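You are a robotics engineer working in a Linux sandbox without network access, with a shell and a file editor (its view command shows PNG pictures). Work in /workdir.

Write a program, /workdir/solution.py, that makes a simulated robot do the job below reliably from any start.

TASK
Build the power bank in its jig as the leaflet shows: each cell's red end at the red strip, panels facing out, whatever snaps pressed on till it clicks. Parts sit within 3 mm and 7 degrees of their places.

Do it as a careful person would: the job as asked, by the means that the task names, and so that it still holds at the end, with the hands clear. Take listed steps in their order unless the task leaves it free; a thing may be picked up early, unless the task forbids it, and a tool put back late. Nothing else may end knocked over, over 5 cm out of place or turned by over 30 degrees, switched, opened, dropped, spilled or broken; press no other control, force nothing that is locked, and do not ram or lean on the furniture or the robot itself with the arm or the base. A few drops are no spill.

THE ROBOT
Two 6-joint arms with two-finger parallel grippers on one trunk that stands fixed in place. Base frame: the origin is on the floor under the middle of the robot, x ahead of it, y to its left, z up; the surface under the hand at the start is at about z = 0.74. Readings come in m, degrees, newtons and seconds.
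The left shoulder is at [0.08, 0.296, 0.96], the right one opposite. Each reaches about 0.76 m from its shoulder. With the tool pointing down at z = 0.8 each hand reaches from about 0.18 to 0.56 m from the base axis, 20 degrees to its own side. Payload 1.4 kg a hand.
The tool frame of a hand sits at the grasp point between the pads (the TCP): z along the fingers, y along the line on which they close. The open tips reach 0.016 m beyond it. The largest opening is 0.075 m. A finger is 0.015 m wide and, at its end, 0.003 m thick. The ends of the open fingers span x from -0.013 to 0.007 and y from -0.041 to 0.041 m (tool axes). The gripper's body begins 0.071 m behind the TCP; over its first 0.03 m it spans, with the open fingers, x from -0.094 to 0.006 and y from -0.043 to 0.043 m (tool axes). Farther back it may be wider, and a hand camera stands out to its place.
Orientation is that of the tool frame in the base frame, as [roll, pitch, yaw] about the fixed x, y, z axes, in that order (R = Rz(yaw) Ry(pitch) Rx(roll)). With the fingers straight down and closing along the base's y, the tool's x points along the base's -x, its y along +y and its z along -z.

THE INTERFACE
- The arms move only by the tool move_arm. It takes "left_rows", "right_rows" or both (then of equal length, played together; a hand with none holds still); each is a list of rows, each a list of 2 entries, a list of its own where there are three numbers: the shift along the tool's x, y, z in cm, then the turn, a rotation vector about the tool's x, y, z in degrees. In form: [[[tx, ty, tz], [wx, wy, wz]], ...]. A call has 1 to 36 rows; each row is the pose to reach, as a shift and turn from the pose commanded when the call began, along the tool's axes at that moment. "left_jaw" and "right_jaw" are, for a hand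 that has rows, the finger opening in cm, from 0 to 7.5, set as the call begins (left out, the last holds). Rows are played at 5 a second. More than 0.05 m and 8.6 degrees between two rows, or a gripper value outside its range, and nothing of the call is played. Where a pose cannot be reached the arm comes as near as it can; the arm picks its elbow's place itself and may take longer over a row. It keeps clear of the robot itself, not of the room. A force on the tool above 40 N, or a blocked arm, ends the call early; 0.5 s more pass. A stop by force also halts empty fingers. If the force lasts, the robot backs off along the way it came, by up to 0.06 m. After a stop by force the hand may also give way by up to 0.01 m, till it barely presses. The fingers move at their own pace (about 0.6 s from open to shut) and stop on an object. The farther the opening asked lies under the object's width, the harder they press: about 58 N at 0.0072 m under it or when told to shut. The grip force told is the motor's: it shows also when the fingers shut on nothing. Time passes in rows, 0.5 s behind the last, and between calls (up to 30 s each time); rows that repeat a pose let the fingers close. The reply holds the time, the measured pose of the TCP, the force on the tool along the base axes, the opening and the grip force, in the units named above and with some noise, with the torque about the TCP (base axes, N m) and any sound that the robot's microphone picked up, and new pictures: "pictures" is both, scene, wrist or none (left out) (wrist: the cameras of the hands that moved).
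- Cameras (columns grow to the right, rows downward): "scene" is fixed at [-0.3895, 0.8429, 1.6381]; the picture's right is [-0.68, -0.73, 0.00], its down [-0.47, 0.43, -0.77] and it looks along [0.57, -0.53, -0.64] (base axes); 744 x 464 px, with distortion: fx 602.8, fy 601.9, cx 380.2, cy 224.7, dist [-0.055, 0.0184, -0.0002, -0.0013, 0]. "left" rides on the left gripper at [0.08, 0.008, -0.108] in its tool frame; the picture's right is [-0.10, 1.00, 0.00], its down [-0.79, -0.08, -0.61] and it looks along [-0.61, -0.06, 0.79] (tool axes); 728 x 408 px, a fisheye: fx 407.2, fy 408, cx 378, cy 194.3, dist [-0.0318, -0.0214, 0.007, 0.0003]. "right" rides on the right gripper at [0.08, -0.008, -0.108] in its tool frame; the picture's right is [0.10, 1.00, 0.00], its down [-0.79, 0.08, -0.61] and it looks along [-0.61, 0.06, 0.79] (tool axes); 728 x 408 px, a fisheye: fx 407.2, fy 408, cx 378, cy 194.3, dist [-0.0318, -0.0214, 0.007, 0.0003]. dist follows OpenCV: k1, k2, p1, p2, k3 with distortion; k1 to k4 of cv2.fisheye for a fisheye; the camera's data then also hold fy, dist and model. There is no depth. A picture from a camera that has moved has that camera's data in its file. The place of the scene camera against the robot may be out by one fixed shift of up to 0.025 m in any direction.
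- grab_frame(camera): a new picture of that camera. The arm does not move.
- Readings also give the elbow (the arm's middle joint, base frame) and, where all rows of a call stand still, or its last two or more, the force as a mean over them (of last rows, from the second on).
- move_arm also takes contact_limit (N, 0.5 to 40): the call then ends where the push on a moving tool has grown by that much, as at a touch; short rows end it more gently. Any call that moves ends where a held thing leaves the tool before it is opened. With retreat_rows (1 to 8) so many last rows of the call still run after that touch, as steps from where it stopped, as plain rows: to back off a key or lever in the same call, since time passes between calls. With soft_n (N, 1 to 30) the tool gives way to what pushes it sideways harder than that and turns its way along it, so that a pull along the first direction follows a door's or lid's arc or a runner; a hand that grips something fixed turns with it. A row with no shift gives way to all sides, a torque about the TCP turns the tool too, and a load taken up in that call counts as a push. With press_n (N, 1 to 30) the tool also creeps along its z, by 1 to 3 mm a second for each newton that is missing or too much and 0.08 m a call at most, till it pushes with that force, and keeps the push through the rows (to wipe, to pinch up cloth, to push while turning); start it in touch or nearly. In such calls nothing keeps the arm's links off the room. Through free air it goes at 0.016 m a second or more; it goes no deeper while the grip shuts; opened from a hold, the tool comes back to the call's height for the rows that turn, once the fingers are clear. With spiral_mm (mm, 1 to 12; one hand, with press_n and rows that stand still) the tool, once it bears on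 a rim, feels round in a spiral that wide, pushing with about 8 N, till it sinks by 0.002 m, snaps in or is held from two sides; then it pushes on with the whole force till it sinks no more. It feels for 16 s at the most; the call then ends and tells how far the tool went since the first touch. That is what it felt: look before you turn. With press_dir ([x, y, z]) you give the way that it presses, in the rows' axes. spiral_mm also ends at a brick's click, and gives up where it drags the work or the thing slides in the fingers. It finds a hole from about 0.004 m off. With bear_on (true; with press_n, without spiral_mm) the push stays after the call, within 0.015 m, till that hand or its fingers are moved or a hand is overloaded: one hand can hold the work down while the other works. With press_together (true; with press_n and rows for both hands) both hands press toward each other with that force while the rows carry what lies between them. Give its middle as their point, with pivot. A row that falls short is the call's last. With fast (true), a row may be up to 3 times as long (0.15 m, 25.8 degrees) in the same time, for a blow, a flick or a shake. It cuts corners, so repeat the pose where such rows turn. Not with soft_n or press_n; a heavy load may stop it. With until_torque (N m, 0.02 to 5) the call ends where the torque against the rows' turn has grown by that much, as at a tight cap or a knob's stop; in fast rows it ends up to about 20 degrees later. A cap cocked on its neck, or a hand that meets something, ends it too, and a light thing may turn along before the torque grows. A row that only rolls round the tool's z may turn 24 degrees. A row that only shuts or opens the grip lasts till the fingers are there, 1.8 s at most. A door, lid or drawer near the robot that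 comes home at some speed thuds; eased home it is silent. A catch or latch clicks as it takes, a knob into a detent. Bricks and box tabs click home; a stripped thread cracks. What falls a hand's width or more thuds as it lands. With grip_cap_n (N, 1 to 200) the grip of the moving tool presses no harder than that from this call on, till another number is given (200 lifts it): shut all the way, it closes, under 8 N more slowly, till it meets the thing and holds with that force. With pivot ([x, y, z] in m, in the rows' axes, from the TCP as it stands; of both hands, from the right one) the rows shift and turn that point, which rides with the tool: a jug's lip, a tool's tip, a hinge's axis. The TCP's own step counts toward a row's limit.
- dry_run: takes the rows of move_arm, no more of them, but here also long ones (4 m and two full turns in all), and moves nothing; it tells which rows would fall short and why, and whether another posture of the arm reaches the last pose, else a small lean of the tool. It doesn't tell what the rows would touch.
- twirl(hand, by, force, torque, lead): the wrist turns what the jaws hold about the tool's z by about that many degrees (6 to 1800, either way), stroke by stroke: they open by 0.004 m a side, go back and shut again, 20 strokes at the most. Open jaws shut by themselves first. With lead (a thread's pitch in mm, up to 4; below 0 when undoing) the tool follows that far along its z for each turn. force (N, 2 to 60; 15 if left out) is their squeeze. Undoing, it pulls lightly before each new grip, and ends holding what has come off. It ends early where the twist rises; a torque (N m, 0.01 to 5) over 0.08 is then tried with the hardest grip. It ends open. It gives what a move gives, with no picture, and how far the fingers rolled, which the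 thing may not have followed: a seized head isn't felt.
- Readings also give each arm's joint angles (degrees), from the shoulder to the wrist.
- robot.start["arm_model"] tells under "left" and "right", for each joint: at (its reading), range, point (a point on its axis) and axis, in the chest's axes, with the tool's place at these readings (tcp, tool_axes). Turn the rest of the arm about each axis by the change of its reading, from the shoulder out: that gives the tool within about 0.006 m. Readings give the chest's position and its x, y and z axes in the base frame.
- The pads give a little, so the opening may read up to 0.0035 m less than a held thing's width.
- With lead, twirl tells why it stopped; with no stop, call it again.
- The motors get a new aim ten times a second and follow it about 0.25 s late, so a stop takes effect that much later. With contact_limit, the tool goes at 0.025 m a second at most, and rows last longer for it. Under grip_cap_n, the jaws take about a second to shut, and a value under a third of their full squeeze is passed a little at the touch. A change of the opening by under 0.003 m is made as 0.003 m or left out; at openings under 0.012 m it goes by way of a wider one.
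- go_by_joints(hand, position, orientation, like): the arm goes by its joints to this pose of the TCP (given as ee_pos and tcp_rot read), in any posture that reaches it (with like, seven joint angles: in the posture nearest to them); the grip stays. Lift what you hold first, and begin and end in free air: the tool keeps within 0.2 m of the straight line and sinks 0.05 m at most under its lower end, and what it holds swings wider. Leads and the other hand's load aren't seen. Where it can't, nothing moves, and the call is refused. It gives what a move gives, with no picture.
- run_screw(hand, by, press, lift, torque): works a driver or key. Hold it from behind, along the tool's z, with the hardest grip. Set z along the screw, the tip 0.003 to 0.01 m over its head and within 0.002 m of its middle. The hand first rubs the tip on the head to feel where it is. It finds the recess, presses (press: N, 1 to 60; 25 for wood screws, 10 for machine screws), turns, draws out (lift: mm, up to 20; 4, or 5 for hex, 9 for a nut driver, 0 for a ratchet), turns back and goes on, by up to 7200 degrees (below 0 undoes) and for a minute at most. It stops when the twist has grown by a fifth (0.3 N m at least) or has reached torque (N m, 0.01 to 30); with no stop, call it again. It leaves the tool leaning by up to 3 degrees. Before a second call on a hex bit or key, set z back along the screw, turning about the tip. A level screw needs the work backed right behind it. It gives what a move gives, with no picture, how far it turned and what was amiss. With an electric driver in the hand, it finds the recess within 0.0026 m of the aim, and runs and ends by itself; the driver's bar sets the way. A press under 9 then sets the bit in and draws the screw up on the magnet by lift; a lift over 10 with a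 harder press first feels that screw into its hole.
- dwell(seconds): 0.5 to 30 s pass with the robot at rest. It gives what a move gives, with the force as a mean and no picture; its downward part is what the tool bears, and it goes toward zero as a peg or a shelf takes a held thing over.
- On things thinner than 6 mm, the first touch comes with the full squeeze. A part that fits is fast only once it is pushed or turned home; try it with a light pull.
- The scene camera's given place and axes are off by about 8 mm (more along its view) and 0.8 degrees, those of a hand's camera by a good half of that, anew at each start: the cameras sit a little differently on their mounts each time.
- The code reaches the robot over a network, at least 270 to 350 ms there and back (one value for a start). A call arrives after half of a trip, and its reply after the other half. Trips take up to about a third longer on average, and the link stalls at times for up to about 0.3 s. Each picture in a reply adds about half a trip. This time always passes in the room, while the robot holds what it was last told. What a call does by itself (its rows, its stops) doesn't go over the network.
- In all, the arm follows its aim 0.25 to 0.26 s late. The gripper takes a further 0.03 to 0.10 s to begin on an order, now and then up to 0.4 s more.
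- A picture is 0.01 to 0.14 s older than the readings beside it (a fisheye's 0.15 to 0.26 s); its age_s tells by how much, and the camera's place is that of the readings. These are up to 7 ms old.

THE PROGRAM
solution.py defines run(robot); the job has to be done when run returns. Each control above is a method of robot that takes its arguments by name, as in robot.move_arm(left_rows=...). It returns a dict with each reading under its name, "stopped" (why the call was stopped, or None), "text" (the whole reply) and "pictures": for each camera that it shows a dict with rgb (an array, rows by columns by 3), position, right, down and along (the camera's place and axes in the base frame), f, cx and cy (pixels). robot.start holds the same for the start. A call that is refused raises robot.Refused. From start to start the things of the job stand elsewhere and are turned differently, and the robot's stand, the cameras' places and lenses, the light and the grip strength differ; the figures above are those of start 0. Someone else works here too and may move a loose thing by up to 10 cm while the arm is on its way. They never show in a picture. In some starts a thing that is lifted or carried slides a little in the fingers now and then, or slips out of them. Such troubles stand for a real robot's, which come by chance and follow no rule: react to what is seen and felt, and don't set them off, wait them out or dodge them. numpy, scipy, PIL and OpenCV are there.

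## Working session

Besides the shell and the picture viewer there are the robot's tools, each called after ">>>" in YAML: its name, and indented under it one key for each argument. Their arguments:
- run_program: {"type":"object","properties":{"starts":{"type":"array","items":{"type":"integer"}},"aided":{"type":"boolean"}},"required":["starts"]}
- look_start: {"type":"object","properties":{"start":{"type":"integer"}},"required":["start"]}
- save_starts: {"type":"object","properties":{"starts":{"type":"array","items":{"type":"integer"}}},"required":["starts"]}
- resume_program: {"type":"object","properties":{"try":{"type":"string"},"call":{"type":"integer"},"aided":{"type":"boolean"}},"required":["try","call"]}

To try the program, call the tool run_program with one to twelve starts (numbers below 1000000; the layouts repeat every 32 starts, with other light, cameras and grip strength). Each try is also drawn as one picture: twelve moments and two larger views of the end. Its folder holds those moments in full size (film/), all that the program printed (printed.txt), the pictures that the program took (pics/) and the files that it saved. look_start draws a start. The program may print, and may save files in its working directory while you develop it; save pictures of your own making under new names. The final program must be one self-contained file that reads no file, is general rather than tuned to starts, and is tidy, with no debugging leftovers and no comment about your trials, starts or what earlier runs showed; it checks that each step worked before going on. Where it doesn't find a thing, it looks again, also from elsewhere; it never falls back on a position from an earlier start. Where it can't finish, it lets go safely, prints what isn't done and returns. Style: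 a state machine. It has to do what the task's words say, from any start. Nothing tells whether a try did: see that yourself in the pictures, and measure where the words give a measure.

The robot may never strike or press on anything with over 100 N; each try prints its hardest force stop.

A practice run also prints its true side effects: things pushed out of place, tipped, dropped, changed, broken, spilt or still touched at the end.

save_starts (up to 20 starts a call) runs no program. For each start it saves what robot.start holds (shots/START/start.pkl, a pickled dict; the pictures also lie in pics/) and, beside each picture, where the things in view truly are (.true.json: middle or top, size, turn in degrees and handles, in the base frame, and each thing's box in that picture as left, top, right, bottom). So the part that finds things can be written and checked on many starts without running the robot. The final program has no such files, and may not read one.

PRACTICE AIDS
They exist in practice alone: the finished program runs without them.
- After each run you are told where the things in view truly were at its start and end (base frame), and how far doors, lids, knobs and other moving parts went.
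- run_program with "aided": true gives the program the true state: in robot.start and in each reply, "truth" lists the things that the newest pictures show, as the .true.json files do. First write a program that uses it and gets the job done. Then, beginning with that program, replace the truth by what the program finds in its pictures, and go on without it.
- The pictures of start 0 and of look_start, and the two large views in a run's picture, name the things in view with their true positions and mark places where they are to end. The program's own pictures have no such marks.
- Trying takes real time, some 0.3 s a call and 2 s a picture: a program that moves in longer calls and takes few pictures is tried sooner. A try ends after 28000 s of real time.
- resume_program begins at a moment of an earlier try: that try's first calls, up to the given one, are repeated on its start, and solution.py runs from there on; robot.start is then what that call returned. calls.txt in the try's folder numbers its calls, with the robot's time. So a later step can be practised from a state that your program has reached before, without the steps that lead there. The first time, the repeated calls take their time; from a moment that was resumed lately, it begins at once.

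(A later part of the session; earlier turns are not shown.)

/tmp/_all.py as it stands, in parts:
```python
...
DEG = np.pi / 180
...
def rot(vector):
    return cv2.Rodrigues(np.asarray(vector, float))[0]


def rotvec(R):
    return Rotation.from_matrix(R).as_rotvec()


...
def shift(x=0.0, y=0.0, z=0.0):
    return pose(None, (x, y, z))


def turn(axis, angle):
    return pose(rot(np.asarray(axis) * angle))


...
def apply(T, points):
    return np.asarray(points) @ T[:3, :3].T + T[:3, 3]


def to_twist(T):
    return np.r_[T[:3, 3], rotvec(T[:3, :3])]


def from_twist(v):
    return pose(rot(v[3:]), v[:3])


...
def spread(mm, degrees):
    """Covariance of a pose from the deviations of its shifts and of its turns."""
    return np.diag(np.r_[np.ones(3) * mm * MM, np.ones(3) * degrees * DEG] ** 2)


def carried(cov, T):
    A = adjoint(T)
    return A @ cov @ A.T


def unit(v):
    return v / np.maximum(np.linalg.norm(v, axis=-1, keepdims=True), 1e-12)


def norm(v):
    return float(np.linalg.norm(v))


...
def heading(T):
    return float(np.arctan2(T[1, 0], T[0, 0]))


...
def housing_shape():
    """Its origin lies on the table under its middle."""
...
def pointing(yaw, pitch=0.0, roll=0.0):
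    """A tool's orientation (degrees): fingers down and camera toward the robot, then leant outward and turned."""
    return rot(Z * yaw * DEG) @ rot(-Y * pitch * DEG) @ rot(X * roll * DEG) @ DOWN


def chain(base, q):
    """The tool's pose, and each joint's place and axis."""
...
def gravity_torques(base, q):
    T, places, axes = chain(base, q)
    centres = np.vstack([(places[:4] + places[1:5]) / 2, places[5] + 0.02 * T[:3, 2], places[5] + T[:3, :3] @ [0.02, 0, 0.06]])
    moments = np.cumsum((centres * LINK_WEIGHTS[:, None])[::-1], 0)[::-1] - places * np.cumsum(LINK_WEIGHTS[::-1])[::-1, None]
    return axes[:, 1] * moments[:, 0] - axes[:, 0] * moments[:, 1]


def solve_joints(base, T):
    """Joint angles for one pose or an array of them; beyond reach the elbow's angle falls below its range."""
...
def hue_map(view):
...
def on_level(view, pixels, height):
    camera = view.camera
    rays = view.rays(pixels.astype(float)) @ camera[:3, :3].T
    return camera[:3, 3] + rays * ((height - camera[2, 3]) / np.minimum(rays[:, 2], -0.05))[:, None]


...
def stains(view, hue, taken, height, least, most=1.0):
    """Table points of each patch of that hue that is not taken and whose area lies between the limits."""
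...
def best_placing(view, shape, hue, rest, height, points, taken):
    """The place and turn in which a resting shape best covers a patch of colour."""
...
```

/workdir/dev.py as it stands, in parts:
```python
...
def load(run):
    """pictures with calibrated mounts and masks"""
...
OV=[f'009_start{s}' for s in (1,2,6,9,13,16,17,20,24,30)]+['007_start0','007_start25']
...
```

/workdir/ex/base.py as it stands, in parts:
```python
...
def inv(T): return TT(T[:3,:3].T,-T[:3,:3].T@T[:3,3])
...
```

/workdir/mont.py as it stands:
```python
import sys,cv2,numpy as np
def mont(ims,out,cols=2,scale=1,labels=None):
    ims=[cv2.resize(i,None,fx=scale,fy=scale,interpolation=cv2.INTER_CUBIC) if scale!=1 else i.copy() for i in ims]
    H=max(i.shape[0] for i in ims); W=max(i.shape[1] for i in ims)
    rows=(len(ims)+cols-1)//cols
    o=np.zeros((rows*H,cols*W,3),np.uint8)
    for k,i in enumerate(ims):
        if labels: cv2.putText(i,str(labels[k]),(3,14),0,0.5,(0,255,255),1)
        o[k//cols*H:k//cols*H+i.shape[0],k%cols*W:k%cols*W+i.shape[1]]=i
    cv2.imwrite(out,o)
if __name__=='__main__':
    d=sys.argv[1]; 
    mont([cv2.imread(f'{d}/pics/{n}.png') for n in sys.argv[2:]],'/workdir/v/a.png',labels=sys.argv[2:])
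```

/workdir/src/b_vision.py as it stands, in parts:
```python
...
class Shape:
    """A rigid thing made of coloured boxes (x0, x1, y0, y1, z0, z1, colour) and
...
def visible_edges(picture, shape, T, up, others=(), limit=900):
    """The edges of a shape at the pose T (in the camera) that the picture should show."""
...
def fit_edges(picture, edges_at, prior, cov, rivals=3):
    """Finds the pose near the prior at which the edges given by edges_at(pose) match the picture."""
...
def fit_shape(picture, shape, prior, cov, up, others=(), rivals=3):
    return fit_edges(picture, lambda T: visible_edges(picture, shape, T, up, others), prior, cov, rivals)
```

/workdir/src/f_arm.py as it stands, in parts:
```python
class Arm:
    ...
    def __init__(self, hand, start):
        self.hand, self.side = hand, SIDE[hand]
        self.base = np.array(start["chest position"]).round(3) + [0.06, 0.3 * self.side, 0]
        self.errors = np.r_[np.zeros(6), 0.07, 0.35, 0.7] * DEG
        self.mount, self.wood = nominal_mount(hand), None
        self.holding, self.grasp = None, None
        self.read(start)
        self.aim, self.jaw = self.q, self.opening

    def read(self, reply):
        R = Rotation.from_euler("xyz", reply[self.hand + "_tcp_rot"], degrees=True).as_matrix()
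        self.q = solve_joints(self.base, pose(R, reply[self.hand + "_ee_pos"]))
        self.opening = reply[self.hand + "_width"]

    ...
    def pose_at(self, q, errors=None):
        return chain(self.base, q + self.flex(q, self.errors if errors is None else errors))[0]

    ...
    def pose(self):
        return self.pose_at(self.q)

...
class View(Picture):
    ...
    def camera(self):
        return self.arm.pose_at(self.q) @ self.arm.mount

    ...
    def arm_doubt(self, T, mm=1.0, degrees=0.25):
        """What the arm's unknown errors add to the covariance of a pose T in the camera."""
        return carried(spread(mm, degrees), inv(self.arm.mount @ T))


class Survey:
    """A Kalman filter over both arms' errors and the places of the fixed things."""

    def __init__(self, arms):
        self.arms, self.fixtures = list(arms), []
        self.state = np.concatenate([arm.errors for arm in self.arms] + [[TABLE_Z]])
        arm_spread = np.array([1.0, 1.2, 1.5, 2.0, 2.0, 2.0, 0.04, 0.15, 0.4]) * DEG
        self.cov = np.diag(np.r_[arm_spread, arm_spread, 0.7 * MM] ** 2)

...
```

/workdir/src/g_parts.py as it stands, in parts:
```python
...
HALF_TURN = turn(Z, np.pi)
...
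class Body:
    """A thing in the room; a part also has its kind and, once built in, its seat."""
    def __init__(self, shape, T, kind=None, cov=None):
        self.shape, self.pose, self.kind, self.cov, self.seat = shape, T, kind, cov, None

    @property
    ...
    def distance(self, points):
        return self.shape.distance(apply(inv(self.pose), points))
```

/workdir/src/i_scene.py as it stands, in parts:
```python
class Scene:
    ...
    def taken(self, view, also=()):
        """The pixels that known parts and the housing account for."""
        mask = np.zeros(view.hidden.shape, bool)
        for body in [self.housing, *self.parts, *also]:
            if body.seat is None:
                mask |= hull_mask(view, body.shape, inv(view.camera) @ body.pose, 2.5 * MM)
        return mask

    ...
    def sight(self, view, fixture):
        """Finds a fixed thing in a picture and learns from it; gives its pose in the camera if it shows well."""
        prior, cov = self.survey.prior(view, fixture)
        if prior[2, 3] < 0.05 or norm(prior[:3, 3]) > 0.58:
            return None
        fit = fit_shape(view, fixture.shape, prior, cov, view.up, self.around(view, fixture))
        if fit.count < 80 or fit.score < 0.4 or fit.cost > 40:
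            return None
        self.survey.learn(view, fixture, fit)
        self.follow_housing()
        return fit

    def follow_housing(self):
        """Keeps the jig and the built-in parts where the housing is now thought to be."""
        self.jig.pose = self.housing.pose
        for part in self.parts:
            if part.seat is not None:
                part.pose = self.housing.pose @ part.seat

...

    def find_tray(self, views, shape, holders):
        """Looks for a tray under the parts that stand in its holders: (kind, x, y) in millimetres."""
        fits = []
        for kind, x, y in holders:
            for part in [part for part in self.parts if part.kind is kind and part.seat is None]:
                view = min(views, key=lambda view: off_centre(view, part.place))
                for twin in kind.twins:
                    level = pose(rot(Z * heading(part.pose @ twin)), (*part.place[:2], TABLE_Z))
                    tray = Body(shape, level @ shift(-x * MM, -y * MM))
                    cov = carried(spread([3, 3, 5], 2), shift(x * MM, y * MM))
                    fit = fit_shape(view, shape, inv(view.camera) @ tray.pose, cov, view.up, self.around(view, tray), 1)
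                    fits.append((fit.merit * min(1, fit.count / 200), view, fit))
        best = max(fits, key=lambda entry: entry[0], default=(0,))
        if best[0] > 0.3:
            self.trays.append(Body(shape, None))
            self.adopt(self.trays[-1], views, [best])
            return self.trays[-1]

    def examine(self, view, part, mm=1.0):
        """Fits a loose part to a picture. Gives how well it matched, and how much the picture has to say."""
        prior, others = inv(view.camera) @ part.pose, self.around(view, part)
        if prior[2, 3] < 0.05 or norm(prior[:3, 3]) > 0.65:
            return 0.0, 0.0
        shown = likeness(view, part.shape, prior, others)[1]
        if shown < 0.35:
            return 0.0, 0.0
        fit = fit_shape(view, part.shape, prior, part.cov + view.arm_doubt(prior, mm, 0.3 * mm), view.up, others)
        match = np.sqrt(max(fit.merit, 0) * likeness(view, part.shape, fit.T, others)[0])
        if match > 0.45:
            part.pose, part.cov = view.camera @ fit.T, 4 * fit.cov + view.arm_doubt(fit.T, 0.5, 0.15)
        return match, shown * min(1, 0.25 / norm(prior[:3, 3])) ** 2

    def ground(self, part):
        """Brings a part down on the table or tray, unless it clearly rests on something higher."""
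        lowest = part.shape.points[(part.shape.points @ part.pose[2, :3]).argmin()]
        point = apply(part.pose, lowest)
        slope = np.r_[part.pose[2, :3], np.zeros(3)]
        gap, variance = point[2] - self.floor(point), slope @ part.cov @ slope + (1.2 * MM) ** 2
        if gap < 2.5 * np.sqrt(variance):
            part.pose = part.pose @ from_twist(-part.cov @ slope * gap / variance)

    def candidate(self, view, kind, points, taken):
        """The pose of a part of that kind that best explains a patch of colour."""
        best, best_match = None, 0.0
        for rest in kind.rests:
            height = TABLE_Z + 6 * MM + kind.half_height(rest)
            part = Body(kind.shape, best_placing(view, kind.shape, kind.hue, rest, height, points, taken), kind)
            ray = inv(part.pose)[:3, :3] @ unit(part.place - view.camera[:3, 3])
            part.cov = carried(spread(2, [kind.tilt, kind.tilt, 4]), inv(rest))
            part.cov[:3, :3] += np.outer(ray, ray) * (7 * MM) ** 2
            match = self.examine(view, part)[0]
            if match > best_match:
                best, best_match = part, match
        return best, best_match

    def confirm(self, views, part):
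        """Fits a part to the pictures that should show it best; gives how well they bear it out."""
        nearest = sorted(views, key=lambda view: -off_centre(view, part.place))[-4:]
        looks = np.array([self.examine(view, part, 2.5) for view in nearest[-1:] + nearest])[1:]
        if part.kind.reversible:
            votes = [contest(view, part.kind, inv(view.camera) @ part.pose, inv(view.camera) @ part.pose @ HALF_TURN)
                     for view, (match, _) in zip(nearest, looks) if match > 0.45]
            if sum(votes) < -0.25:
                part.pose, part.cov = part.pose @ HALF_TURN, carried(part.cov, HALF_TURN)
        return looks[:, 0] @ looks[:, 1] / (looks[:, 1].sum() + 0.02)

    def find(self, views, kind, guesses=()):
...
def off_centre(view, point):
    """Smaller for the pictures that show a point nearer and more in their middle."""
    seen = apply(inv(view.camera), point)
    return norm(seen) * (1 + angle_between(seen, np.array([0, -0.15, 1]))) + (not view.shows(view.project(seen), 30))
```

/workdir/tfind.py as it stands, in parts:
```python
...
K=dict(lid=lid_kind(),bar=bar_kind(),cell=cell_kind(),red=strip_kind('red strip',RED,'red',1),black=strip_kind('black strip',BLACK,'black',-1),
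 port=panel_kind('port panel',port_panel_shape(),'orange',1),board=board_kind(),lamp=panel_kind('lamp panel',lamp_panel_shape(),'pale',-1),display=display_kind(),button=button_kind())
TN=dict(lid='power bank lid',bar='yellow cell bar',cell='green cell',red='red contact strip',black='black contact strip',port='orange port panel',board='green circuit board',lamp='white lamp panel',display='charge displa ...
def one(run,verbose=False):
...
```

View /workdir/v/a.png

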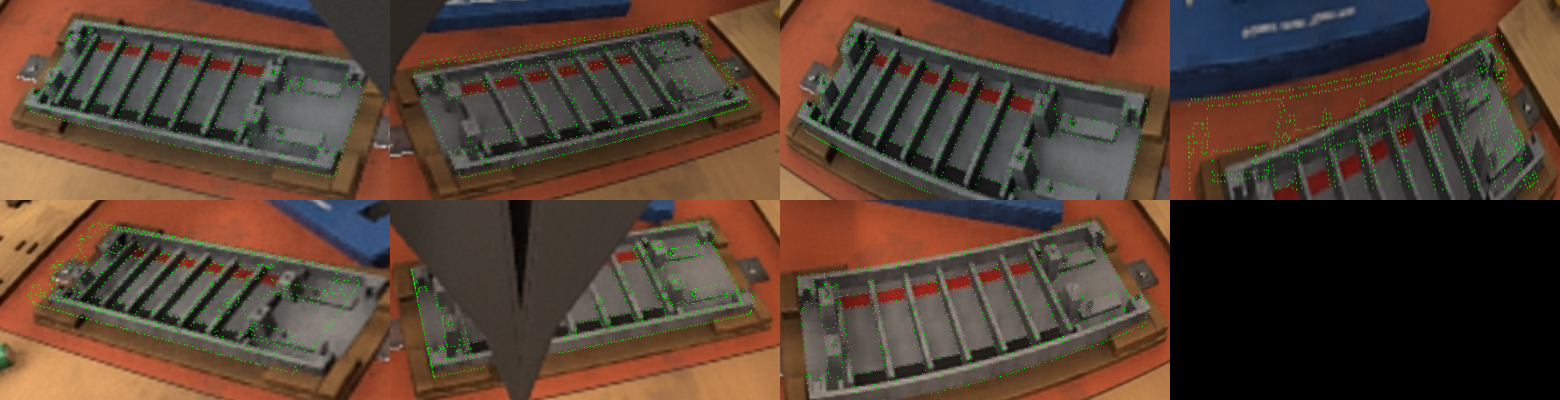

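```bash
cd /workdir; python3 - <<'E'
s=open('src/b_vision.py').read()
s=s.replace('''    return fit_edges(picture, lambda T: visible_edges(picture, shape, T, up, others), prior, cov, rivals)''','''    """Fits a shape to a picture; the other bodies, given as they lie about the prior, move along with it."""
    def edges_at(T):
        return visible_edges(picture, shape, T, up, [(other, T @ inv(prior) @ at) for other, at in others])

    return fit_edges(picture, edges_at, prior, cov, rivals)


def along_ray(T, mm):
    """Covariance of a pose T in the camera that is in doubt only in its distance."""
    ray = np.r_[unit(T[:3, 3]) @ T[:3, :3], np.zeros(3)]
    return np.outer(ray, ray) * (mm * MM) ** 2''')
open('src/b_vision.py','w').write(s)

s=open('src/f_arm.py').read()
s=s[:s.index('class Survey:')]+'''class Sighting:
    """A fixed thing's pose in one picture."""

    def __init__(self, view, fixture, fit):
        self.arm, self.q, self.fixture, self.T = view.arm, view.q, fixture, fit.T
        self.weight = np.linalg.inv(6 * fit.cov + view.arm_doubt(fit.T, 0.7, 0.2))
        self.state = self.miss = self.jacobian = None


class Survey:
    """Both arms' errors and the places of the fixed things, adjusted to all sightings so far."""

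    def __init__(self, arms):
        self.arms, self.fixtures, self.sightings = list(arms), [], []
        self.state = self.guess = np.concatenate([arm.errors for arm in self.arms] + [[TABLE_Z]])
        arm_spread = np.array([1.0, 1.2, 1.5, 2.0, 2.0, 2.0, 0.04, 0.15, 0.4]) * DEG
        self.spread = np.r_[arm_spread, arm_spread, 0.7 * MM]
        self.cov = np.diag(self.spread ** 2)

    def add(self, fixture):
        self.fixtures.append(fixture)
        place = np.r_[fixture.pose[:2, 3], heading(fixture.pose)]
        self.state, self.guess = np.r_[self.state, place], np.r_[self.guess, place]
        self.spread = np.r_[self.spread, 0.1, 0.1, 20 * DEG]
        self.adjust()

    def place(self, fixture, state):
        x, y, yaw = state[19 + 3 * self.fixtures.index(fixture):][:3]
        return pose(rot(Z * yaw), (x, y, state[18]))

    def expect(self, arm, q, fixture):
        """The fixture's pose in the camera, and how that changes with the state."""
        first, own = 9 * self.arms.index(arm), 19 + 3 * self.fixtures.index(fixture)

        def seen(state):
            return inv(arm.pose_at(q, state[first:first + 9]) @ arm.mount) @ self.place(fixture, state)

        T, jacobian = seen(self.state), np.zeros((6, len(self.state)))
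        for i in [*range(first, first + 9), 18, *range(own, own + 3)]:
            jacobian[:, i] = to_twist(inv(T) @ seen(self.state + 1e-5 * np.eye(len(self.state))[i])) / 1e-5
        return T, jacobian

    def prior(self, view, fixture):
        T, jacobian = self.expect(view.arm, view.q, fixture)
        return T, 2 * jacobian @ self.cov @ jacobian.T + view.arm_doubt(T, 1.5, 0.4)

    def surprise(self, view, fixture, fit):
        T, cov = self.prior(view, fixture)
        miss = to_twist(inv(T) @ fit.T)
        return miss @ np.linalg.solve(cov + 6 * fit.cov, miss)

    def learn(self, view, fixture, fit):
        self.sightings = [s for s in self.sightings if s.q is not view.q or s.fixture is not fixture]
        self.sightings.append(Sighting(view, fixture, fit))
        self.adjust()

    def adjust(self):
        for round_ in range(6):
            hessian, pull = np.diag(self.spread ** -2), (self.guess - self.state) / self.spread ** 2
            for s in self.sightings:
                if s.state is None or len(s.state) < len(self.state) or np.abs(s.state - self.state).max() > 0.01:
                    T, s.jacobian = self.expect(s.arm, s.q, s.fixture)
                    s.state, s.miss = self.state, to_twist(inv(T) @ s.T)
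                miss = s.miss - s.jacobian @ (self.state - s.state)
                trust = 1 / (1 + miss @ s.weight @ miss / 15) if round_ else 1
                hessian = hessian + trust * s.jacobian.T @ s.weight @ s.jacobian
                pull = pull + trust * s.jacobian.T @ s.weight @ miss
            self.cov = np.linalg.inv(hessian)
            self.state = self.state + self.cov @ pull
        for number, arm in enumerate(self.arms):
            arm.errors = self.state[9 * number:][:9]
        for fixture in self.fixtures:
            fixture.pose = self.place(fixture, self.state)
'''
open('src/f_arm.py','w').write(s)

s=open('src/g_parts.py').read()
s=s.replace('''        self.shape, self.pose, self.kind, self.cov, self.seat = shape, T, kind, cov, None
''','''        self.shape, self.pose, self.kind, self.cov = shape, T, kind, cov
        self.seat, self.anchor = None, None

    def pin(self, arm, q):
        """Notes from where the pose was taken, so that it follows what is learnt about that arm."""
        self.anchor = arm, q, inv(arm.pose_at(q)) @ self.pose
''')
open('src/g_parts.py','w').write(s)

s=open('src/i_scene.py').read()
s=s.replace("self.follow_housing()","self.refresh()")
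a=s.index('    def follow_housing('); b=s.index('    def find_tray(')
s=s[:a]+'''    def refresh(self):
        """Keeps all things where the survey now puts them."""
        self.jig.pose = self.housing.pose
        for part in self.parts:
            if part.seat is not None:
                part.pose = self.housing.pose @ part.seat
            elif part.anchor:
                arm, q, held = part.anchor
                part.pose = arm.pose_at(q) @ held

    def adopt(self, fixture, views, fits):
        """Takes a fixed thing into the survey, from fits (merit, view, fit) and then from the other pictures."""
        fits = sorted(fits, key=lambda entry: -entry[0])
        fixture.pose, used = fits[0][1].camera @ fits[0][2].T, []
        self.survey.add(fixture)
        for merit, view, fit in fits:
            if merit > 0.7 * fits[0][0] and view not in used and self.survey.surprise(view, fixture, fit) < 30:
                self.survey.learn(view, fixture, fit)
                self.refresh()
                used.append(view)
        for _ in range(2):
            for view in sorted(views, key=lambda view: off_centre(view, fixture.place)):
                if view not in used and self.sight(view, fixture):
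                    used.append(view)

    def find_housing(self, views):
        shape, fits = housing_shape(), []
        for view in views:
            nothing = np.zeros(view.hidden.shape, bool)
            for points in stains(view, "pale", nothing, TABLE_Z + 15 * MM, 0.003, 0.04):
                placing = inv(view.camera) @ best_placing(view, shape, "pale", np.eye(4), TABLE_Z, points, nothing)
                for prior in placing, placing @ HALF_TURN:
                    cov = spread([9, 6, 5], [3, 3, 4]) + along_ray(prior, 25)
                    fit = fit_shape(view, shape, prior, cov, view.up, [(self.jig.shape, prior)])
                    fits.append((fit.merit * min(1, fit.count / 400), view, fit))
        if any(merit > 0.45 for merit, _, _ in fits):
            self.housing = Body(shape, None)
            self.adopt(self.housing, views, fits)

    def find_leaflet(self, views):
        """The leaflet's stand is the large pale thing behind the housing; all behind its foot is kept clear of."""
        frame, feet = self.housing.pose, []
        for view in views:
            pale = (hue_map(view) == HUES.index("pale")) & (view.hidden == 0) & ~self.taken(view)
            pale = cv2.morphologyEx(pale.astype(np.uint8), cv2.MORPH_OPEN, np.ones((3, 25), np.uint8))
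            x, y, _ = apply(inv(frame), on_level(view, np.argwhere(pale)[:, ::-1], TABLE_Z)).T
            behind = np.sort(y[(abs(x) < 0.25) & (0.12 < y) & (y < 0.4)])
            if len(behind) > 500:
                feet.append(behind[100])
        if feet:
            lean = shift(y=np.median(feet) - 10 * MM) @ turn(X, -10 * DEG)
            self.leaflet = Body(Shape([(-330, 330, 0, 300, -10, 300, WHITE)], step=50), frame @ lean)

'''+s[b:]
s=s.replace("if fit.count < 80 or fit.score < 0.4 or","if fit.count < 80 or fit.score < 0.47 or")
s=s.replace('''4 * fit.cov + view.arm_doubt(fit.T, 0.5, 0.15)
''','''4 * fit.cov + view.arm_doubt(fit.T, 0.5, 0.15)
            part.pin(view.arm, view.q)
''')
s=s.replace('''from_twist(-part.cov @ slope * gap / variance)
''','''from_twist(-part.cov @ slope * gap / variance)
            part.pin(*part.anchor[:2])
''')
s=s.replace('''carried(part.cov, HALF_TURN)
''','''carried(part.cov, HALF_TURN)
                part.pin(*part.anchor[:2])
''')
s=s.replace('''            ray = inv(part.pose)[:3, :3] @ unit(part.place - view.camera[:3, 3])
            part.cov = carried(spread(2, [kind.tilt, kind.tilt, 4]), inv(rest))
            part.cov[:3, :3] += np.outer(ray, ray) * (7 * MM) ** 2
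''','''            part.cov = carried(spread(2, [kind.tilt, kind.tilt, 4]), inv(rest)) + along_ray(inv(view.camera) @ part.pose, 9)
''')
open('src/i_scene.py','w').write(s)
E
export OMP_NUM_THREADS=1 OPENBLAS_NUM_THREADS=1; python3 tfind.py 0 1 2 3 4 5 & python3 tfind.py 6 7 8 9 10 11; wait
```

```text
009_start17 housing [ 0.47  -0.001] -88.8 leaf 0.265 trays 11 22s | lid(0s) +67/11 | bar(1s) +57/10 +56/11 -51/35 | cell(1s) +76/11 +74/8 +68/11 +67/12 +62/9 +59/19 | red(1s) +59/16 | black(2s) +57/14 | port(2s) +52/18 | board(1s) +49/13 -23/511 | lamp(3s) +49/10 | display(2s) +53/8 | button(1s) +65/7
009_start1 housing [0.468 0.085] -90.4 leaf 0.253 trays 11 33s | lid(1s) +71/7 | bar(1s) +67/9 +65/8 | cell(2s) +75/5 +71/6 +70/6 +67/12 +67/14 +61/8 | red(2s) +60/11 | black(2s) +58/6 | port(1s) +52/8 | board(1s) +51/9 | lamp(8s) +45/10 -45/9 | display(5s) +46/7 -33/223 | button(2s) +70/5
009_start20 housing [0.516 0.09 ] -89.5 leaf 0.25 trays 11 27s | lid(1s) +67/6 | bar(1s) +57/5 +57/4 | cell(2s) +76/7 +75/6 +75/8 +73/10 +71/10 +69/10 | red(1s) +59/10 -58/9 -58/9 | black(1s) +56/10 -56/8 | port(3s) +54/7 | board(0s) +49/8 | lamp(0s) +55/4F | display(6s) +47/4 | button(1s) +74/3
009_start2 housing [0.468 0.043] -89.4 leaf 0.223 trays 11 33s | lid(1s) +66/5 | bar(1s) +53/4 +53/4 | cell(2s) +74/9 +73/8 +72/10 +72/8 +69/9 +69/6 | red(2s) +59/9 -59/10 -59/10 | black(3s) +58/8 | port(2s) +55/8 | board(1s) +50/9 | lamp(8s) -40/4 -40/4 -38/4 -23/239F -15/29F MISSING | display(6s) +60/5 | button(0s) +66/2
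009_start24 housing [0.428 0.093] -89.1 leaf 0.267 trays 11 25s | lid(1s) +69/6 | bar(1s) +57/7 +52/5 | cell(2s) +71/2 +68/5 +65/10 +65/9 +64/10 +62/10 | red(1s) +54/10 | black(2s) +51/10 | port(1s) +53/13 | board(0s) +51/16 | lamp(5s) +55/10 | display(3s) +47/9 | button(1s) +55/12
009_start6 housing [0.512 0.03 ] -91.0 leaf 0.283 trays 11 35s | lid(0s) +68/11 | bar(1s) +57/15 +53/17 | cell(2s) +66/15 +66/16 +65/12 +64/9 +63/8 +61/10 | red(2s) +55/9 -55/7 | black(2s) +58/8 -58/6 | port(4s) +45/13 -43/12 -33/32F | board(1s) +50/16 -36/658 | lamp(9s) +49/18F -35/596F | display(5s) +50/12 | button(1s) +66/20 -0/15
009_start30 housing [0.411 0.091] -89.4 leaf 0.254 trays 11 36s | lid(1s) +71/11 | bar(1s) +66/11 +65/11 | cell(3s) +77/13 +75/13 +74/13 +71/13 +68/14 +66/13 | red(2s) +66/13 | black(3s) +56/13 | port(3s) +56/12 | board(1s) +53/9 | lamp(7s) +51/9 | display(5s) +65/8 | button(1s) +71/10
009_start9 housing [0.509 0.049] -89.0 leaf 0.281 trays 11 32s | lid(1s) +71/18 | bar(1s) +56/11 +54/12 | cell(2s) +74/22 +74/19 +73/18 +66/17 +63/20 +62/21 | red(2s) +52/22 -52/24 -52/24 | black(2s) +56/21 -56/22 | port(1s) +51/16F | board(1s) +50/12 | lamp(7s) +54/14 | display(5s) +54/10 -3/660 | button(0s) +71/15
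007_start0 housing [0.426 0.082] -91.2 leaf 0.251 trays 11 28s | lid(1s) +68/11 | bar(1s) +68/14 +66/18 | cell(1s) +74/14 +72/9 +69/21 +69/20 +68/21 +68/18 | red(1s) +58/17 -58/17 | black(2s) +53/16 -53/16 -53/16 | port(3s) +58/9 | board(0s) +54/8 | lamp(6s) +51/9 | display(5s) -44/15 MISSING | button(1s) +68/9 -0/12
009_start13 housing [ 0.473 -0.036] -93.9 leaf 0.219 trays 11 33s | lid(1s) +72/31 | bar(1s) +63/27 +63/30 | cell(2s) +74/30 +72/42 +65/45 +64/37 +63/29 +63/32 | red(1s) +58/43 | black(2s) +57/38 | port(3s) +58/21F | board(1s) +52/26 | lamp(6s) +51/20 | display(6s) +49/42 | button(1s) +72/42
007_start25 housing [ 0.426 -0.018] -91.1 leaf 0.262 trays 11 30s | lid(1s) +70/13 | bar(1s) +67/10 +64/11 | cell(2s) +73/14 +73/12 +69/9 +66/17 +65/10 +63/18 | red(1s) +54/14 -54/14 | black(2s) +54/13 | port(2s) +49/8 | board(1s) +54/11 | lamp(6s) +55/9 | display(5s) +46/12 -30/183 | button(1s) +75/9
009_start16 housing [ 0.422 -0.005] -89.7 leaf 0.267 trays 11 21s | lid(1s) +73/6 | bar(1s) +62/8 -62/8 +60/5 | cell(3s) +75/4 +72/8 +71/9 +71/5 +70/5 +62/11 | red(1s) +66/8 | black(2s) +56/11 -56/8 | port(1s) +51/12 | board(0s) +50/11 | lamp(0s) +55/6 | display(3s) +68/5 | button(0s) +72/5
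```

```bash
cd /workdir; python3 - <<'E'
s=open('src/f_arm.py').read()
s=s.replace("np.linalg.inv(6 * fit.cov + view.arm_doubt(fit.T, 0.7, 0.2))","np.linalg.inv(12 * fit.cov + view.arm_doubt(fit.T, 1, 0.3) + along_ray(fit.T, 25 * norm(fit.T[:3, 3]) ** 2))")
open('src/f_arm.py','w').write(s)
E
cat > t.py <<'E'
from tfind import *
import io,contextlib
for k in sys.argv[1:]:
    with contextlib.redirect_stdout(io.StringIO()): S,V,tr=one(OV[int(k)])
    d=np.array([min([p.place-x['centre'] for x in tr if x['name']==TN[n]],key=norm) for n in K for p in S.parts if p.kind is K[n]])*1e3
    sv=S.survey; r=np.array([(s.miss-s.jacobian@(sv.state-s.state)) for s in sv.sightings])
    print(OV[int(k)],round(heading(S.housing.pose)/DEG,1),len(sv.sightings),'mean',d.mean(0).round(0),'sd',d.std(0).round(1),'res',(np.sqrt((r**2).mean(0))*np.r_[[1e3]*3,[1/DEG]*3]).round(1),[(a.errors[:6]/DEG).round(1) for a in sv.arms],flush=True)
    for p in S.parts: p.anchor=None
    pickle.dump(dict(h=S.housing.pose,trays=[t.pose for t in S.trays],parts=[(n,p.pose) for n in K for p in S.parts if p.kind is K[n]]),open(f'/tmp/sc{k}.pkl','wb'))
E
export OMP_NUM_THREADS=1 OPENBLAS_NUM_THREADS=1; python3 t.py 0 1 2 3 4 5 & python3 t.py 6 7 8 9 10 11; wait
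```

```text
009_start17 -88.9 19 mean [-2.  8. -2.] sd [5.8 3.1 3.4] res [1.5 1.2 2.1 0.4 0.4 0.1] [array([ 1. , -1.3, -0.5,  1. ,  1. ,  4.4]), array([ 0.8, -1.2, -1. , -1.4, -0.7,  0.4])]
009_start1 -90.4 19 mean [-2. -4. -3.] sd [3.3 2.9 3.7] res [1.3 0.8 1.6 0.3 0.2 0.1] [array([-0.5, -1.2, -0.8, -0.1, -0.5, -4.2]), array([-0.1, -1.1, -0.6,  0.7,  0.7, -0.3])]
009_start20 -89.5 16 mean [-4.  0. -3.] sd [3.  3.  3.8] res [1.6 1.1 1.7 0.2 0.3 0.2] [array([ 0.6, -1. , -0.9,  1.2,  1.4, -1.2]), array([ 1.1, -1.7, -0.6, -0.5,  2.2, -1.1])]
009_start2 -89.4 19 mean [-5.  2. -3.] sd [4.  2.1 3.1] res [1.9 1.  2.3 0.3 0.3 0.2] [array([ 0.7, -1.4, -0.5,  0.7,  0.8, -2.1]), array([ 0.7, -1.4, -0.2, -0.9,  0.6,  2.5])]
009_start24 -89.3 19 mean [ 6.  3. -4.] sd [3.3 2.7 4.6] res [2.2 0.9 1.6 0.3 0.3 0.2] [array([ 1. , -1.2, -0.8, -1.2,  1. , -2.7]), array([ 0.9, -1.5, -0.7, -2.8,  1.1,  3.1])]
009_start6 -90.9 16 mean [-6. -8. -4.] sd [7.  3.  3.8] res [1.7 1.1 1.  0.3 0.2 0.1] [array([-1.3, -0.7, -1. ,  0.9, -1.5, -4.4]), array([-0.6, -1.2, -0.4,  2.1, -0.3, -1.7])]
009_start30 -89.5 19 mean [-11.   2.  -3.] sd [2.7 2.6 3.5] res [1.6 1.  2.2 0.4 0.5 0.1] [array([ 0.3, -1.4, -0.1,  1.6, -0.2, -2.5]), array([ 1.1, -1.5, -0.2,  0.3,  2.5,  2.5])]
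009_start9 -88.9 17 mean [-13.  10.  -3.] sd [5.6 3.6 3.5] res [1.7 0.9 2.9 0.3 0.4 0.2] [array([ 0.8, -1.3, -0.3,  3. , -0.5,  0.2]), array([ 1.1, -1.4, -0.3,  0.4, -0.7,  1.5])]
007_start0 -91.1 16 mean [ 7. -7. -5.] sd [6.4 3.4 5.4] res [1.6 0.7 1.9 0.4 0.4 0.1] [array([-1.2, -0.9, -1.3, -2. , -1.2, -3.1]), array([-1.4, -0.9, -1. , -0.2, -1.3, -2.5])]
009_start13 -93.7 21 mean [  0. -21.  -4.] sd [22.3 13.5  3.5] res [2.  1.3 1.8 0.3 0.3 0.2] [array([-3.3, -1.4, -0.9, -5.7,  0.1, -1.1]), array([-3.9, -0.7, -0.4,  3. , -1.4,  2.6])]
007_start25 -91.1 16 mean [ 5. -8. -2.] sd [6.4 3.3 3.5] res [1.1 0.7 1.6 0.3 0.3 0.1] [array([-0.6, -1.3, -1.2, -3. ,  1.2, -0.4]), array([-0.7, -0.9, -1.3,  0. ,  1.6,  1.1])]
009_start16 -89.6 21 mean [ 1.  5. -3.] sd [2.4 2.  3.4] res [1.3 1.  1.6 0.3 0.3 0.1] [array([-0.6, -1.3, -0.6, -0.6, -2.9, -0.3]), array([ 0. , -1.3, -0.7, -1.4, -2. , -0.1])]
```

```bash
cd /workdir; cat > t.py <<'E'
from tfind import *
import io,contextlib
from scipy.optimize import least_squares
for k in sys.argv[1:]:
    with contextlib.redirect_stdout(io.StringIO()): S,V,tr=one(OV[int(k)])
    sv=S.survey
    L=pickle.load(open(f'/workdir/runs/{OV[int(k)]}/log.pkl','rb')); print(L[0]['chest position'],L[0]['chest axes'])
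    g=lambda n:[x for x in tr if x['name']==TN[n]][0]
    true={1:pose(rot(Z*g('red')['yaw']*DEG),(*g('red')['centre'][:2],.74)),2:pose(rot(Z*g('board')['yaw']*DEG),(*g('board')['centre'][:2],.74))}
    for s in sv.sightings:
        W=s.arm.pose_at(s.q,sv.guess[:9])@s.arm.mount@s.T; i=sv.fixtures.index(s.fixture)
        r=(s.miss-s.jacobian@(sv.state-s.state))
        print(s.arm.hand[0],i,W[:3,3].round(3),round(heading(W)/DEG,1),'true',true[i][:2,3] if i else '',round(heading(true[i])/DEG) if i else '',(r*np.r_[[1e3]*3,[1/DEG]*3]).round(1))
E
export OMP_NUM_THREADS=1 OPENBLAS_NUM_THREADS=1; python3 t.py 4
```

```text
[0.0, 0.0, 0.9601] [[1.0, 0.0, 0.0], [0.0, 1.0, 0.0], [0.0, 0.0, 1.0]]
l 0 [ 0.427 -0.042  0.731] -91.5 true   [ 5.6  2.9 -3.7  0.2 -0.3 -0.2]
r 0 [ 0.461 -0.013  0.73 ] -88.0 true   [-0.5 -0.1  1.5 -0.4  0.3 -0.2]
r 0 [ 0.461 -0.004  0.732] -87.0 true   [-1.1 -1.6  1.5 -0.3  0.2  0.1]
l 0 [0.43  0.015 0.702] -91.4 true   [ 0.3  1.8 -1.  -0.3 -0.3  0.2]
r 0 [ 0.445 -0.011  0.72 ] -86.8 true   [-0.6 -0.2 -3.5 -0.1 -0.   0.2]
l 0 [ 0.429 -0.041  0.748] -91.2 true   [ 4.9  2.  -3.7 -0.   0.   0. ]
l 0 [0.428 0.011 0.709] -92.0 true   [ 2.7  1.1  0.2 -0.  -0.5 -0.3]
r 0 [ 0.44 -0.02  0.71] -87.1 true   [-0.3 -1.4 -3.9 -0.2 -0.4  0.2]
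l 0 [ 0.428 -0.002  0.707] -91.8 true   [ 1.9  0.1  0.2  0.  -0.1 -0.2]
r 0 [0.455 0.003 0.736] -86.8 true   [-1.3  0.6  1.1  0.2  0.3  0.1]
l 1 [0.603 0.296 0.706] -92.8 true [0.642 0.329] -92 [-1.1 -1.2 -0.8 -0.5  0.2  0.1]
l 1 [0.606 0.351 0.696] -93.0 true [0.642 0.329] -92 [-2.1 -0.7 -2.1 -0.4 -0.1  0.2]
l 1 [0.607 0.345 0.703] -93.5 true [0.642 0.329] -92 [ 1.4  0.6  0.7 -0.1 -0.2 -0.3]
l 1 [0.601 0.294 0.69 ] -93.0 true [0.642 0.329] -92 [ 2.1  0.4 -1.4 -0.1 -0.  -0.1]
l 1 [0.605 0.333 0.69 ] -93.2 true [0.642 0.329] -92 [ 0.4 -0.7  0.2 -0.1 -0.1 -0. ]
r 2 [ 0.388 -0.304  0.734] -83.0 true [ 0.39  -0.298] -85 [-0.7 -1.2 -1.1  0.5  0.5 -0. ]
r 2 [ 0.377 -0.304  0.73 ] -82.2 true [ 0.39  -0.298] -85 [ 0.9 -1.3  0.1 -0.3 -0.3 -0. ]
r 2 [ 0.394 -0.296  0.731] -82.1 true [ 0.39  -0.298] -85 [-1.2 -0.6  0.1 -0.1  0.4  0.1]
r 2 [ 0.372 -0.313  0.724] -82.3 true [ 0.39  -0.298] -85 [ 1.5 -1.3  0.4 -0.7 -0.4  0.1]
r 2 [ 0.389 -0.29   0.734] -81.9 true [ 0.39  -0.298] -85 [-0.2  0.4  1.1  0.4  0.3  0.1]
l 2 [ 0.342 -0.271  0.698] -86.7 true [ 0.39  -0.298] -85 [ 0.7  2.7  0.4 -0.3 -0.2  0.1]
```

```bash
cd /workdir; cat > t.py <<'E'
from tfind import *
import io,contextlib
for k in sys.argv[1:]:
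    with contextlib.redirect_stdout(io.StringIO()): S,V,tr=one(OV[int(k)])
    sv=S.survey
    g=lambda n:[x for x in tr if x['name']==TN[n]][0]
    sv.guess=sv.guess.copy(); sv.spread=sv.spread.copy(); sv.spread[[0,1,2,3,4,5,9,10,11,12,13,14]]=3*DEG
    for i,n in((1,'red'),(2,'board')):
        sv.guess[19+3*i:22+3*i]=[*g(n)['centre'][:2],g(n)['yaw']*DEG]; sv.spread[19+3*i:22+3*i]=[.0007,.0007,.4*DEG]
    sv.adjust(); sv.adjust()
    r=np.array([(s.miss-s.jacobian@(sv.state-s.state)) for s in sv.sightings])
    print(OV[int(k)][4:],S.housing.place[:2].round(3),round(heading(S.housing.pose)/DEG,1),'res',(np.sqrt((r**2).mean(0))*np.r_[[1e3]*3,[1/DEG]*3]).round(1))
    for a in sv.arms:
        q=solve_joints(a.base,pose(pointing(0),(.42,.3*a.side,.8))); D=a.pose_at(q); N=chain(a.base,q)[0]
        print('   ',(a.errors/DEG).round(2),'tcp',((D[:3,3]-N[:3,3])*1e3).round(0),(rotvec(D[:3,:3]@N[:3,:3].T)/DEG).round(1),flush=True)
E
export OMP_NUM_THREADS=1 OPENBLAS_NUM_THREADS=1; python3 t.py 0 1 2 3 4 5 >/tmp/o1 & python3 t.py 6 7 8 9 10 11 > /tmp/o2; wait; cat /tmp/o1 /tmp/o2
```

```text
start1 [0.471 0.09 ] -89.9 res [1.7 1.8 2.  0.3 0.3 0.1]
    [ 0.12 -1.06 -1.31  0.05 -0.51 -4.16  0.06  0.3   0.51] tcp [ 2. -1.  3.] [ 0.5 -0.5  4.3]
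    [ 0.35  0.01 -2.13  1.2   0.75 -0.32  0.05  0.26  0.5 ] tcp [ 0. -0.  1.] [-0.7  0.6  0.7]
start2 [0.47  0.039] -89.9 res [2.1 2.2 2.4 0.3 0.4 0.2]
    [ 0.47 -0.27 -2.15  1.37  0.8  -1.88  0.05  0.28  0.51] tcp [ 0. -1.  3.] [-0.8  0.5  2.4]
    [ 0.17 -1.42 -0.36 -0.92  0.6   2.49  0.06  0.28  0.47] tcp [1. 1. 2.] [-0.6 -1.  -2.3]
start6 [0.52 0.04] -90.0 res [3.6 3.3 2.5 0.2 0.3 0.1]
    [-0.3  -0.09 -2.21  1.33 -1.53 -4.29  0.05  0.29  0.5 ] tcp [-0. -1.  2.] [1.6 0.6 4. ]
    [-0.17  1.02 -3.6   3.25 -0.32 -2.13  0.05  0.28  0.61] tcp [-2. -2.  1.] [0.4 2.2 2. ]
start9 [0.519 0.04 ] -90.1 res [3.6 4.5 3.1 0.3 0.4 0.2]
    [ 0.32  1.57 -4.72  4.44 -0.46  0.98  0.05  0.33  0.66] tcp [-3.  4.  1.] [ 0.4  3.1 -0.7]
    [-0.24 -0.44 -1.6   0.88 -0.68  1.43  0.05  0.27  0.51] tcp [-1.  2.  2.] [ 0.7  0.4 -1.7]
start13 [ 0.474 -0.007] -90.6 res [7.2 5.7 4.5 0.3 0.3 0.2]
    [-0.55 -5.07  3.68 -7.4  -0.01 -1.64  0.11  0.33  0.35] tcp [10. -5.  4.] [-0.1 -6.4  1.1]
    [-1.03  2.29 -4.56  4.36 -1.39  2.21  0.03  0.22  0.49] tcp [-2. -1. -1.] [ 1.4  3.3 -3.3]
start16 [ 0.421 -0.009] -90.1 res [1.5 1.2 1.8 0.3 0.4 0.1]
    [-1.19 -1.05 -1.14 -0.37 -2.94 -0.4   0.06  0.29  0.49] tcp [3. 1. 3.] [ 2.9 -0.9 -0.8]
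    [-0.6  -2.11  0.07 -1.7  -1.92 -0.15  0.08  0.3   0.5 ] tcp [3. 2. 3.] [ 1.9 -1.8 -0.4]
start17 [ 0.471 -0.011] -89.8 res [2.5 2.5 2.7 0.3 0.4 0.1]
    [ 0.09 -0.14 -2.2   1.72  1.06  4.54  0.04  0.26  0.5 ] tcp [-0.  1.  3.] [-1.1  0.8 -4.4]
    [-0.17 -2.05 -0.13 -1.78 -0.67  0.39  0.08  0.31  0.45] tcp [4. 1. 3.] [ 0.7 -2.  -0.5]
start20 [0.52  0.089] -89.8 res [2.1 2.5 2.  0.2 0.3 0.2]
    [ 0.63  0.07 -2.69  1.9   1.47 -0.83  0.05  0.32  0.51] tcp [-1. -1.  2.] [-1.5  1.1  1.5]
    [ 1.02 -1.4  -1.21 -0.3   2.22 -0.92  0.07  0.33  0.61] tcp [ 2. -1.  4.] [-2.2 -0.9  1.9]
start24 [0.424 0.088] -89.8 res [2.2 1.2 2.1 0.3 0.3 0.2]
    [ 0.45 -1.65 -0.58 -1.31  0.99 -2.75  0.08  0.3   0.46] tcp [ 4. -2.  2.] [-1.  -1.6  3.2]
    [ 0.62 -3.24  1.16 -3.4   1.21  3.38  0.09  0.32  0.39] tcp [5. 3. 4.] [-1.1 -3.3 -2.8]
start30 [0.418 0.089] -89.9 res [3.4 3.1 2.8 0.3 0.5 0.2]
    [ 0.1   0.49 -2.61  2.41 -0.35 -2.22  0.04  0.26  0.51] tcp [-3. -0.  1.] [0.4 1.7 2.3]
    [ 0.86 -0.5  -1.5   0.61  2.53  2.73  0.05  0.29  0.67] tcp [-0.  0.  1.] [-2.5  0.2 -1.9]
start0 [0.423 0.091] -90.2 res [2.9 1.9 2.4 0.4 0.4 0.2]
    [-0.21 -2.09 -0.11 -2.4  -1.18 -3.16  0.07  0.35  0.73] tcp [ 6. -0.  3.] [ 1.1 -2.6  3. ]
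    [-0.66 -0.31 -2.13  0.22 -1.43 -2.65  0.07  0.31  0.57] tcp [ 4. -2.  1.] [ 1.4 -0.4  2. ]
start25 [ 0.424 -0.008] -90.1 res [3.3 2.6 3.4 0.3 0.3 0.1]
    [ 0.58 -2.76  0.72 -3.92  1.24 -0.27  0.07  0.37  0.81] tcp [ 8. -0.  3.] [-1.2 -3.8  0.8]
    [ 0.52 -0.47 -2.27  0.46  1.5   1.21  0.07  0.31  0.54] tcp [ 4. -0.  2.] [-1.5 -0.4 -0.7]
```

```bash
cd /workdir; cat > t.py <<'E'
from tfind import *
import io,contextlib
for k in sys.argv[1:]:
    with contextlib.redirect_stdout(io.StringIO()): S,V,tr=one(OV[int(k)])
    sv=S.survey
    g=lambda n:[x for x in tr if x['name']==TN[n]][0]
    pickle.dump(dict(s=[(sv.arms.index(s.arm),s.q,sv.fixtures.index(s.fixture),s.T,s.weight) for s in sv.sightings],mount=[a.mount for a in sv.arms],base=[a.base for a in sv.arms],
       fx=[sv.state[19:22]]+[[*g(n)['centre'][:2],g(n)['yaw']*DEG] for n in('red','board')]),open(f'/tmp/si{k}.pkl','wb'))
E
export OMP_NUM_THREADS=1 OPENBLAS_NUM_THREADS=1; python3 t.py 0 1 2 3 4 5 & python3 t.py 6 7 8 9 10 11; wait
cat > t2.py <<'E'
from dev import *
from scipy.optimize import least_squares
def run(k,model):
    D=pickle.load(open(f'/tmp/si{k}.pkl','rb')); fx=np.array(D['fx']); fx[0,2]=-np.pi/2
    sig=np.r_[np.ones(6)*(3 if 'J' in model else .01)*DEG,np.array([.04,.15,.4])*DEG, np.ones(3)*(.004 if 't' in model else 1e-6),np.ones(3)*(3 if 'T' in model else .001)*DEG,
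      np.ones(3)*(.005 if 'b' in model else 1e-6),np.ones(3)*(3 if 'B' in model else .001)*DEG,.02 if 'f' in model else 1e-5]
    n=len(sig); S=np.r_[sig,sig,.05,.05,.3*DEG,.001,.001,.4*DEG,.001,.001,.4*DEG]
    tau=[gravity_torques(D['base'][a],q) for a,q,*_ in D['s']]; W=[np.linalg.cholesky(s[4]).T for s in D['s']]
    def res(z,raw=False):
        x=z*S; o=[]
        for (a,q,f,T,_),t,w in zip(D['s'],tau,W):
            e=x[n*a:n*a+n]; H=chain(D['base'][a],q+e[:6]+np.r_[0,e[6:9]+np.array([.06,.3,.5])*DEG,0,0]*t)[0]
            H[:3,:3]=rot(e[18:21])@H[:3,:3]; H[:3,3]+=e[15:18]
            p=fx[f]+x[2*n+3*f:][:3]; E=inv(H@from_twist(e[9:15])@D['mount'][a])@pose(rot(Z*p[2]),(p[0],p[1],.74)); E[:3,3]*=1+e[21]
            m=to_twist(inv(E)@T); o.append(m if raw else w@m)
        return np.array(o) if raw else np.r_[np.concatenate(o),z]
    r=least_squares(res,np.zeros(len(S)),max_nfev=8,method='lm'if 0 else 'trf'); x=r.x*S
    return 2*r.cost,res(r.x,True),x[:2*n].reshape(2,n)
for m in sys.argv[1:]:
    R=[run(k,m) for k in range(12)]
    print(m,[round(r[0]) for r in R],round(sum(r[0] for r in R)),(np.sqrt((np.vstack([r[1] for r in R])**2).mean(0))*np.r_[[1e3]*3,[1/DEG]*3]).round(2),flush=True)
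    if 'f' in m: print('  f',np.array([r[2][:,21] for r in R]).ravel().round(3))
E
python3 t2.py J Tt JTt  & python3 t2.py Jf JBb Bb; wait
```

```text
J [36, 49, 53, 98, 224, 33, 53, 40, 50, 92, 43, 31] 803 [3.25 2.97 2.92 0.3  0.35 0.15]
Jf [34, 46, 44, 89, 167, 32, 44, 37, 47, 86, 39, 20] 687 [2.42 1.82 2.1  0.29 0.36 0.15]
  f [-0.002 -0.005 -0.007  0.004 -0.002 -0.017 -0.015 -0.002  0.021 -0.027 -0.003  0.002 -0.012  0.008 -0.007 -0.004  0.002  0.009 -0.009 -0.002  0.008 -0.008  0.016 -0.01 ]
JBb [14, 17, 19, 26, 48, 16, 22, 15, 28, 22, 13, 10] 249 [1.29 1.08 1.54 0.22 0.18 0.12]
Tt [36, 50, 84, 107, 405, 181, 78, 105, 114, 109, 62, 74] 1406 [3.08 2.9  2.48 0.55 0.31 0.17]
Bb [128, 99, 135, 80, 250, 194, 151, 95, 193, 160, 112, 109] 1704 [2.83 2.68 3.09 0.56 0.59 0.33]
JTt [20, 23, 28, 40, 147, 23, 34, 21, 33, 47, 26, 22] 464 [2.46 1.82 1.92 0.25 0.25 0.14]
```

```bash
cd /workdir; export OMP_NUM_THREADS=1 OPENBLAS_NUM_THREADS=1; sed -i "s/(.005 if 'b' in model/(.02 if 'b' in model/; s/(.004 if 't' in model/(.02 if 't' in model/" t2.py; cat >> t2.py <<'E'
    if m in('Jb','JB','Jt'):
        for r in R[:6]:
            for e in r[2]: print('   ',(e[:9]/DEG).round(2),(e[15:18]*1e3).round(1),(e[18:21]/DEG).round(1))
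E
python3 t2.py Jb JBb >/tmp/o1 & python3 t2.py JB JTt >/tmp/o2; wait; cat /tmp/o1 /tmp/o2
```

```text
Jb [21, 27, 16, 36, 27, 27, 34, 25, 30, 36, 18, 13] 309 [1.25 0.99 1.87 0.3  0.35 0.15]
    [-0.27 -1.27 -1.24  0.33 -0.49 -4.42  0.   -0.02 -0.06] [ 1.7  3.5 -1.9] [ 0. -0.  0.]
    [ 0.59 -1.37 -1.08  1.38  0.65 -0.25 -0.   -0.04 -0.06] [ 6.8 -1.3 -3.7] [-0. -0.  0.]
    [-0.21 -1.44 -0.76  1.06  0.86 -2.25 -0.   -0.02 -0.03] [ 7.7  5.5 -1.2] [ 0. -0.  0.]
    [ 0.56 -1.39 -0.66 -0.58  0.54  2.79 -0.01 -0.03 -0.07] [ 0.1 -3.3 -0.9] [-0. -0. -0.]
    [-0.71 -0.34 -0.97  0.54 -1.53 -4.57 -0.01 -0.04 -0.16] [3.1 3.2 3.2] [-0. -0. -0.]
    [ 0.28 -1.34  0.18  1.64 -0.35 -1.66  0.    0.    0.02] [13.9 -0.5  2.2] [-0. -0.  0.]
    [-0.6  -1.32  0.67  2.21 -0.51  0.05  0.    0.02 -0.09] [19.8  2.5  4.6] [ 0. -0.  0.]
    [ 0.14 -1.45 -0.79  0.99 -0.74  1.65 -0.   -0.03 -0.03] [ 6.2 -2.6 -2.5] [-0. -0.  0.]
    [ 0.01 -1.23 -2.84 -3.95  0.06 -1.35 -0.   -0.07 -0.09] [-23.9  -0.1  -7.8] [ 0. -0.  0.]
    [-0.22 -0.96  0.51  2.18 -1.41  2.53 -0.   -0.02 -0.07] [18.6 -3.2  3.3] [-0. -0. -0.]
    [-1.1  -1.49 -0.78 -0.26 -2.94 -0.38 -0.   -0.02 -0.01] [ 2.1 -1.4 -1.6] [ 0. -0. -0.]
    [-0.37 -1.62 -0.99 -0.89 -2.   -0.07  0.   -0.03 -0.01] [-2.1 -2.8 -3. ] [-0. -0.  0.]
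JBb [12, 14, 13, 16, 18, 16, 19, 13, 24, 17, 9, 6] 177 [1.21 0.98 1.45 0.21 0.18 0.12]
JB [21, 28, 45, 56, 189, 20, 35, 24, 44, 51, 30, 25] 566 [2.62 2.42 2.81 0.29 0.22 0.13]
    [ 0.19 -0.69 -1.27  0.28 -0.32 -4.52 -0.01 -0.05 -0.08] [0. 0. 0.] [ 0.2 -0.4 -0.4]
    [ 0.16  0.86 -2.37  1.91  0.39  0.2  -0.03 -0.11 -0.17] [ 0. -0.  0.] [-0.3 -1.2  0.7]
    [ 0.53  0.67 -2.34  2.09  1.11 -2.23 -0.04 -0.11 -0.14] [0. 0. 0.] [ 0.4 -1.  -0.4]
    [-0.12 -0.83 -0.63 -0.42  0.06  2.97 -0.02 -0.07 -0.16] [-0. -0.  0.] [-0.6 -0.7  0.7]
    [-0.15 -0.07 -2.01  1.35 -1.34 -4.56 -0.02 -0.03 -0.06] [0. 0. 0.] [ 0.2 -0.  -0.4]
    [ 0.13  1.82 -3.58  3.8  -0.35 -1.9  -0.04 -0.1  -0.11] [0. 0. 0.] [-0.1 -1.  -0.2]
    [ 0.08  3.1  -5.61  6.19 -0.16  0.32 -0.04 -0.07 -0.03] [0. 0. 0.] [ 0.4 -1.8 -0.1]
    [-0.52  0.21 -1.75  1.42 -1.1   2.03 -0.02 -0.08 -0.11] [ 0. -0.  0.] [-0.5 -0.9  0.9]
    [ 0.05 -5.27  3.81 -7.91  0.51 -2.19  0.07  0.04 -0.21] [-0.  0. -0.] [ 0.6  0.4 -1.2]
    [-0.52  3.52 -4.65  5.49 -1.23  2.31 -0.08 -0.21 -0.22] [0. 0. 0.] [ 0.1 -1.8 -0.5]
    [-1.2  -0.32 -1.3   0.15 -2.87 -0.65 -0.02 -0.08 -0.12] [ 0. -0.  0.] [ 0.1 -0.8 -0.2]
    [-0.87 -1.6  -0.1  -1.42 -2.32  0.43  0.   -0.04 -0.07] [-0. -0. -0.] [-0.4 -0.5  0.9]
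JTt [19, 22, 24, 36, 136, 23, 32, 21, 30, 44, 19, 16] 421 [2.41 1.67 1.85 0.25 0.25 0.15]
```

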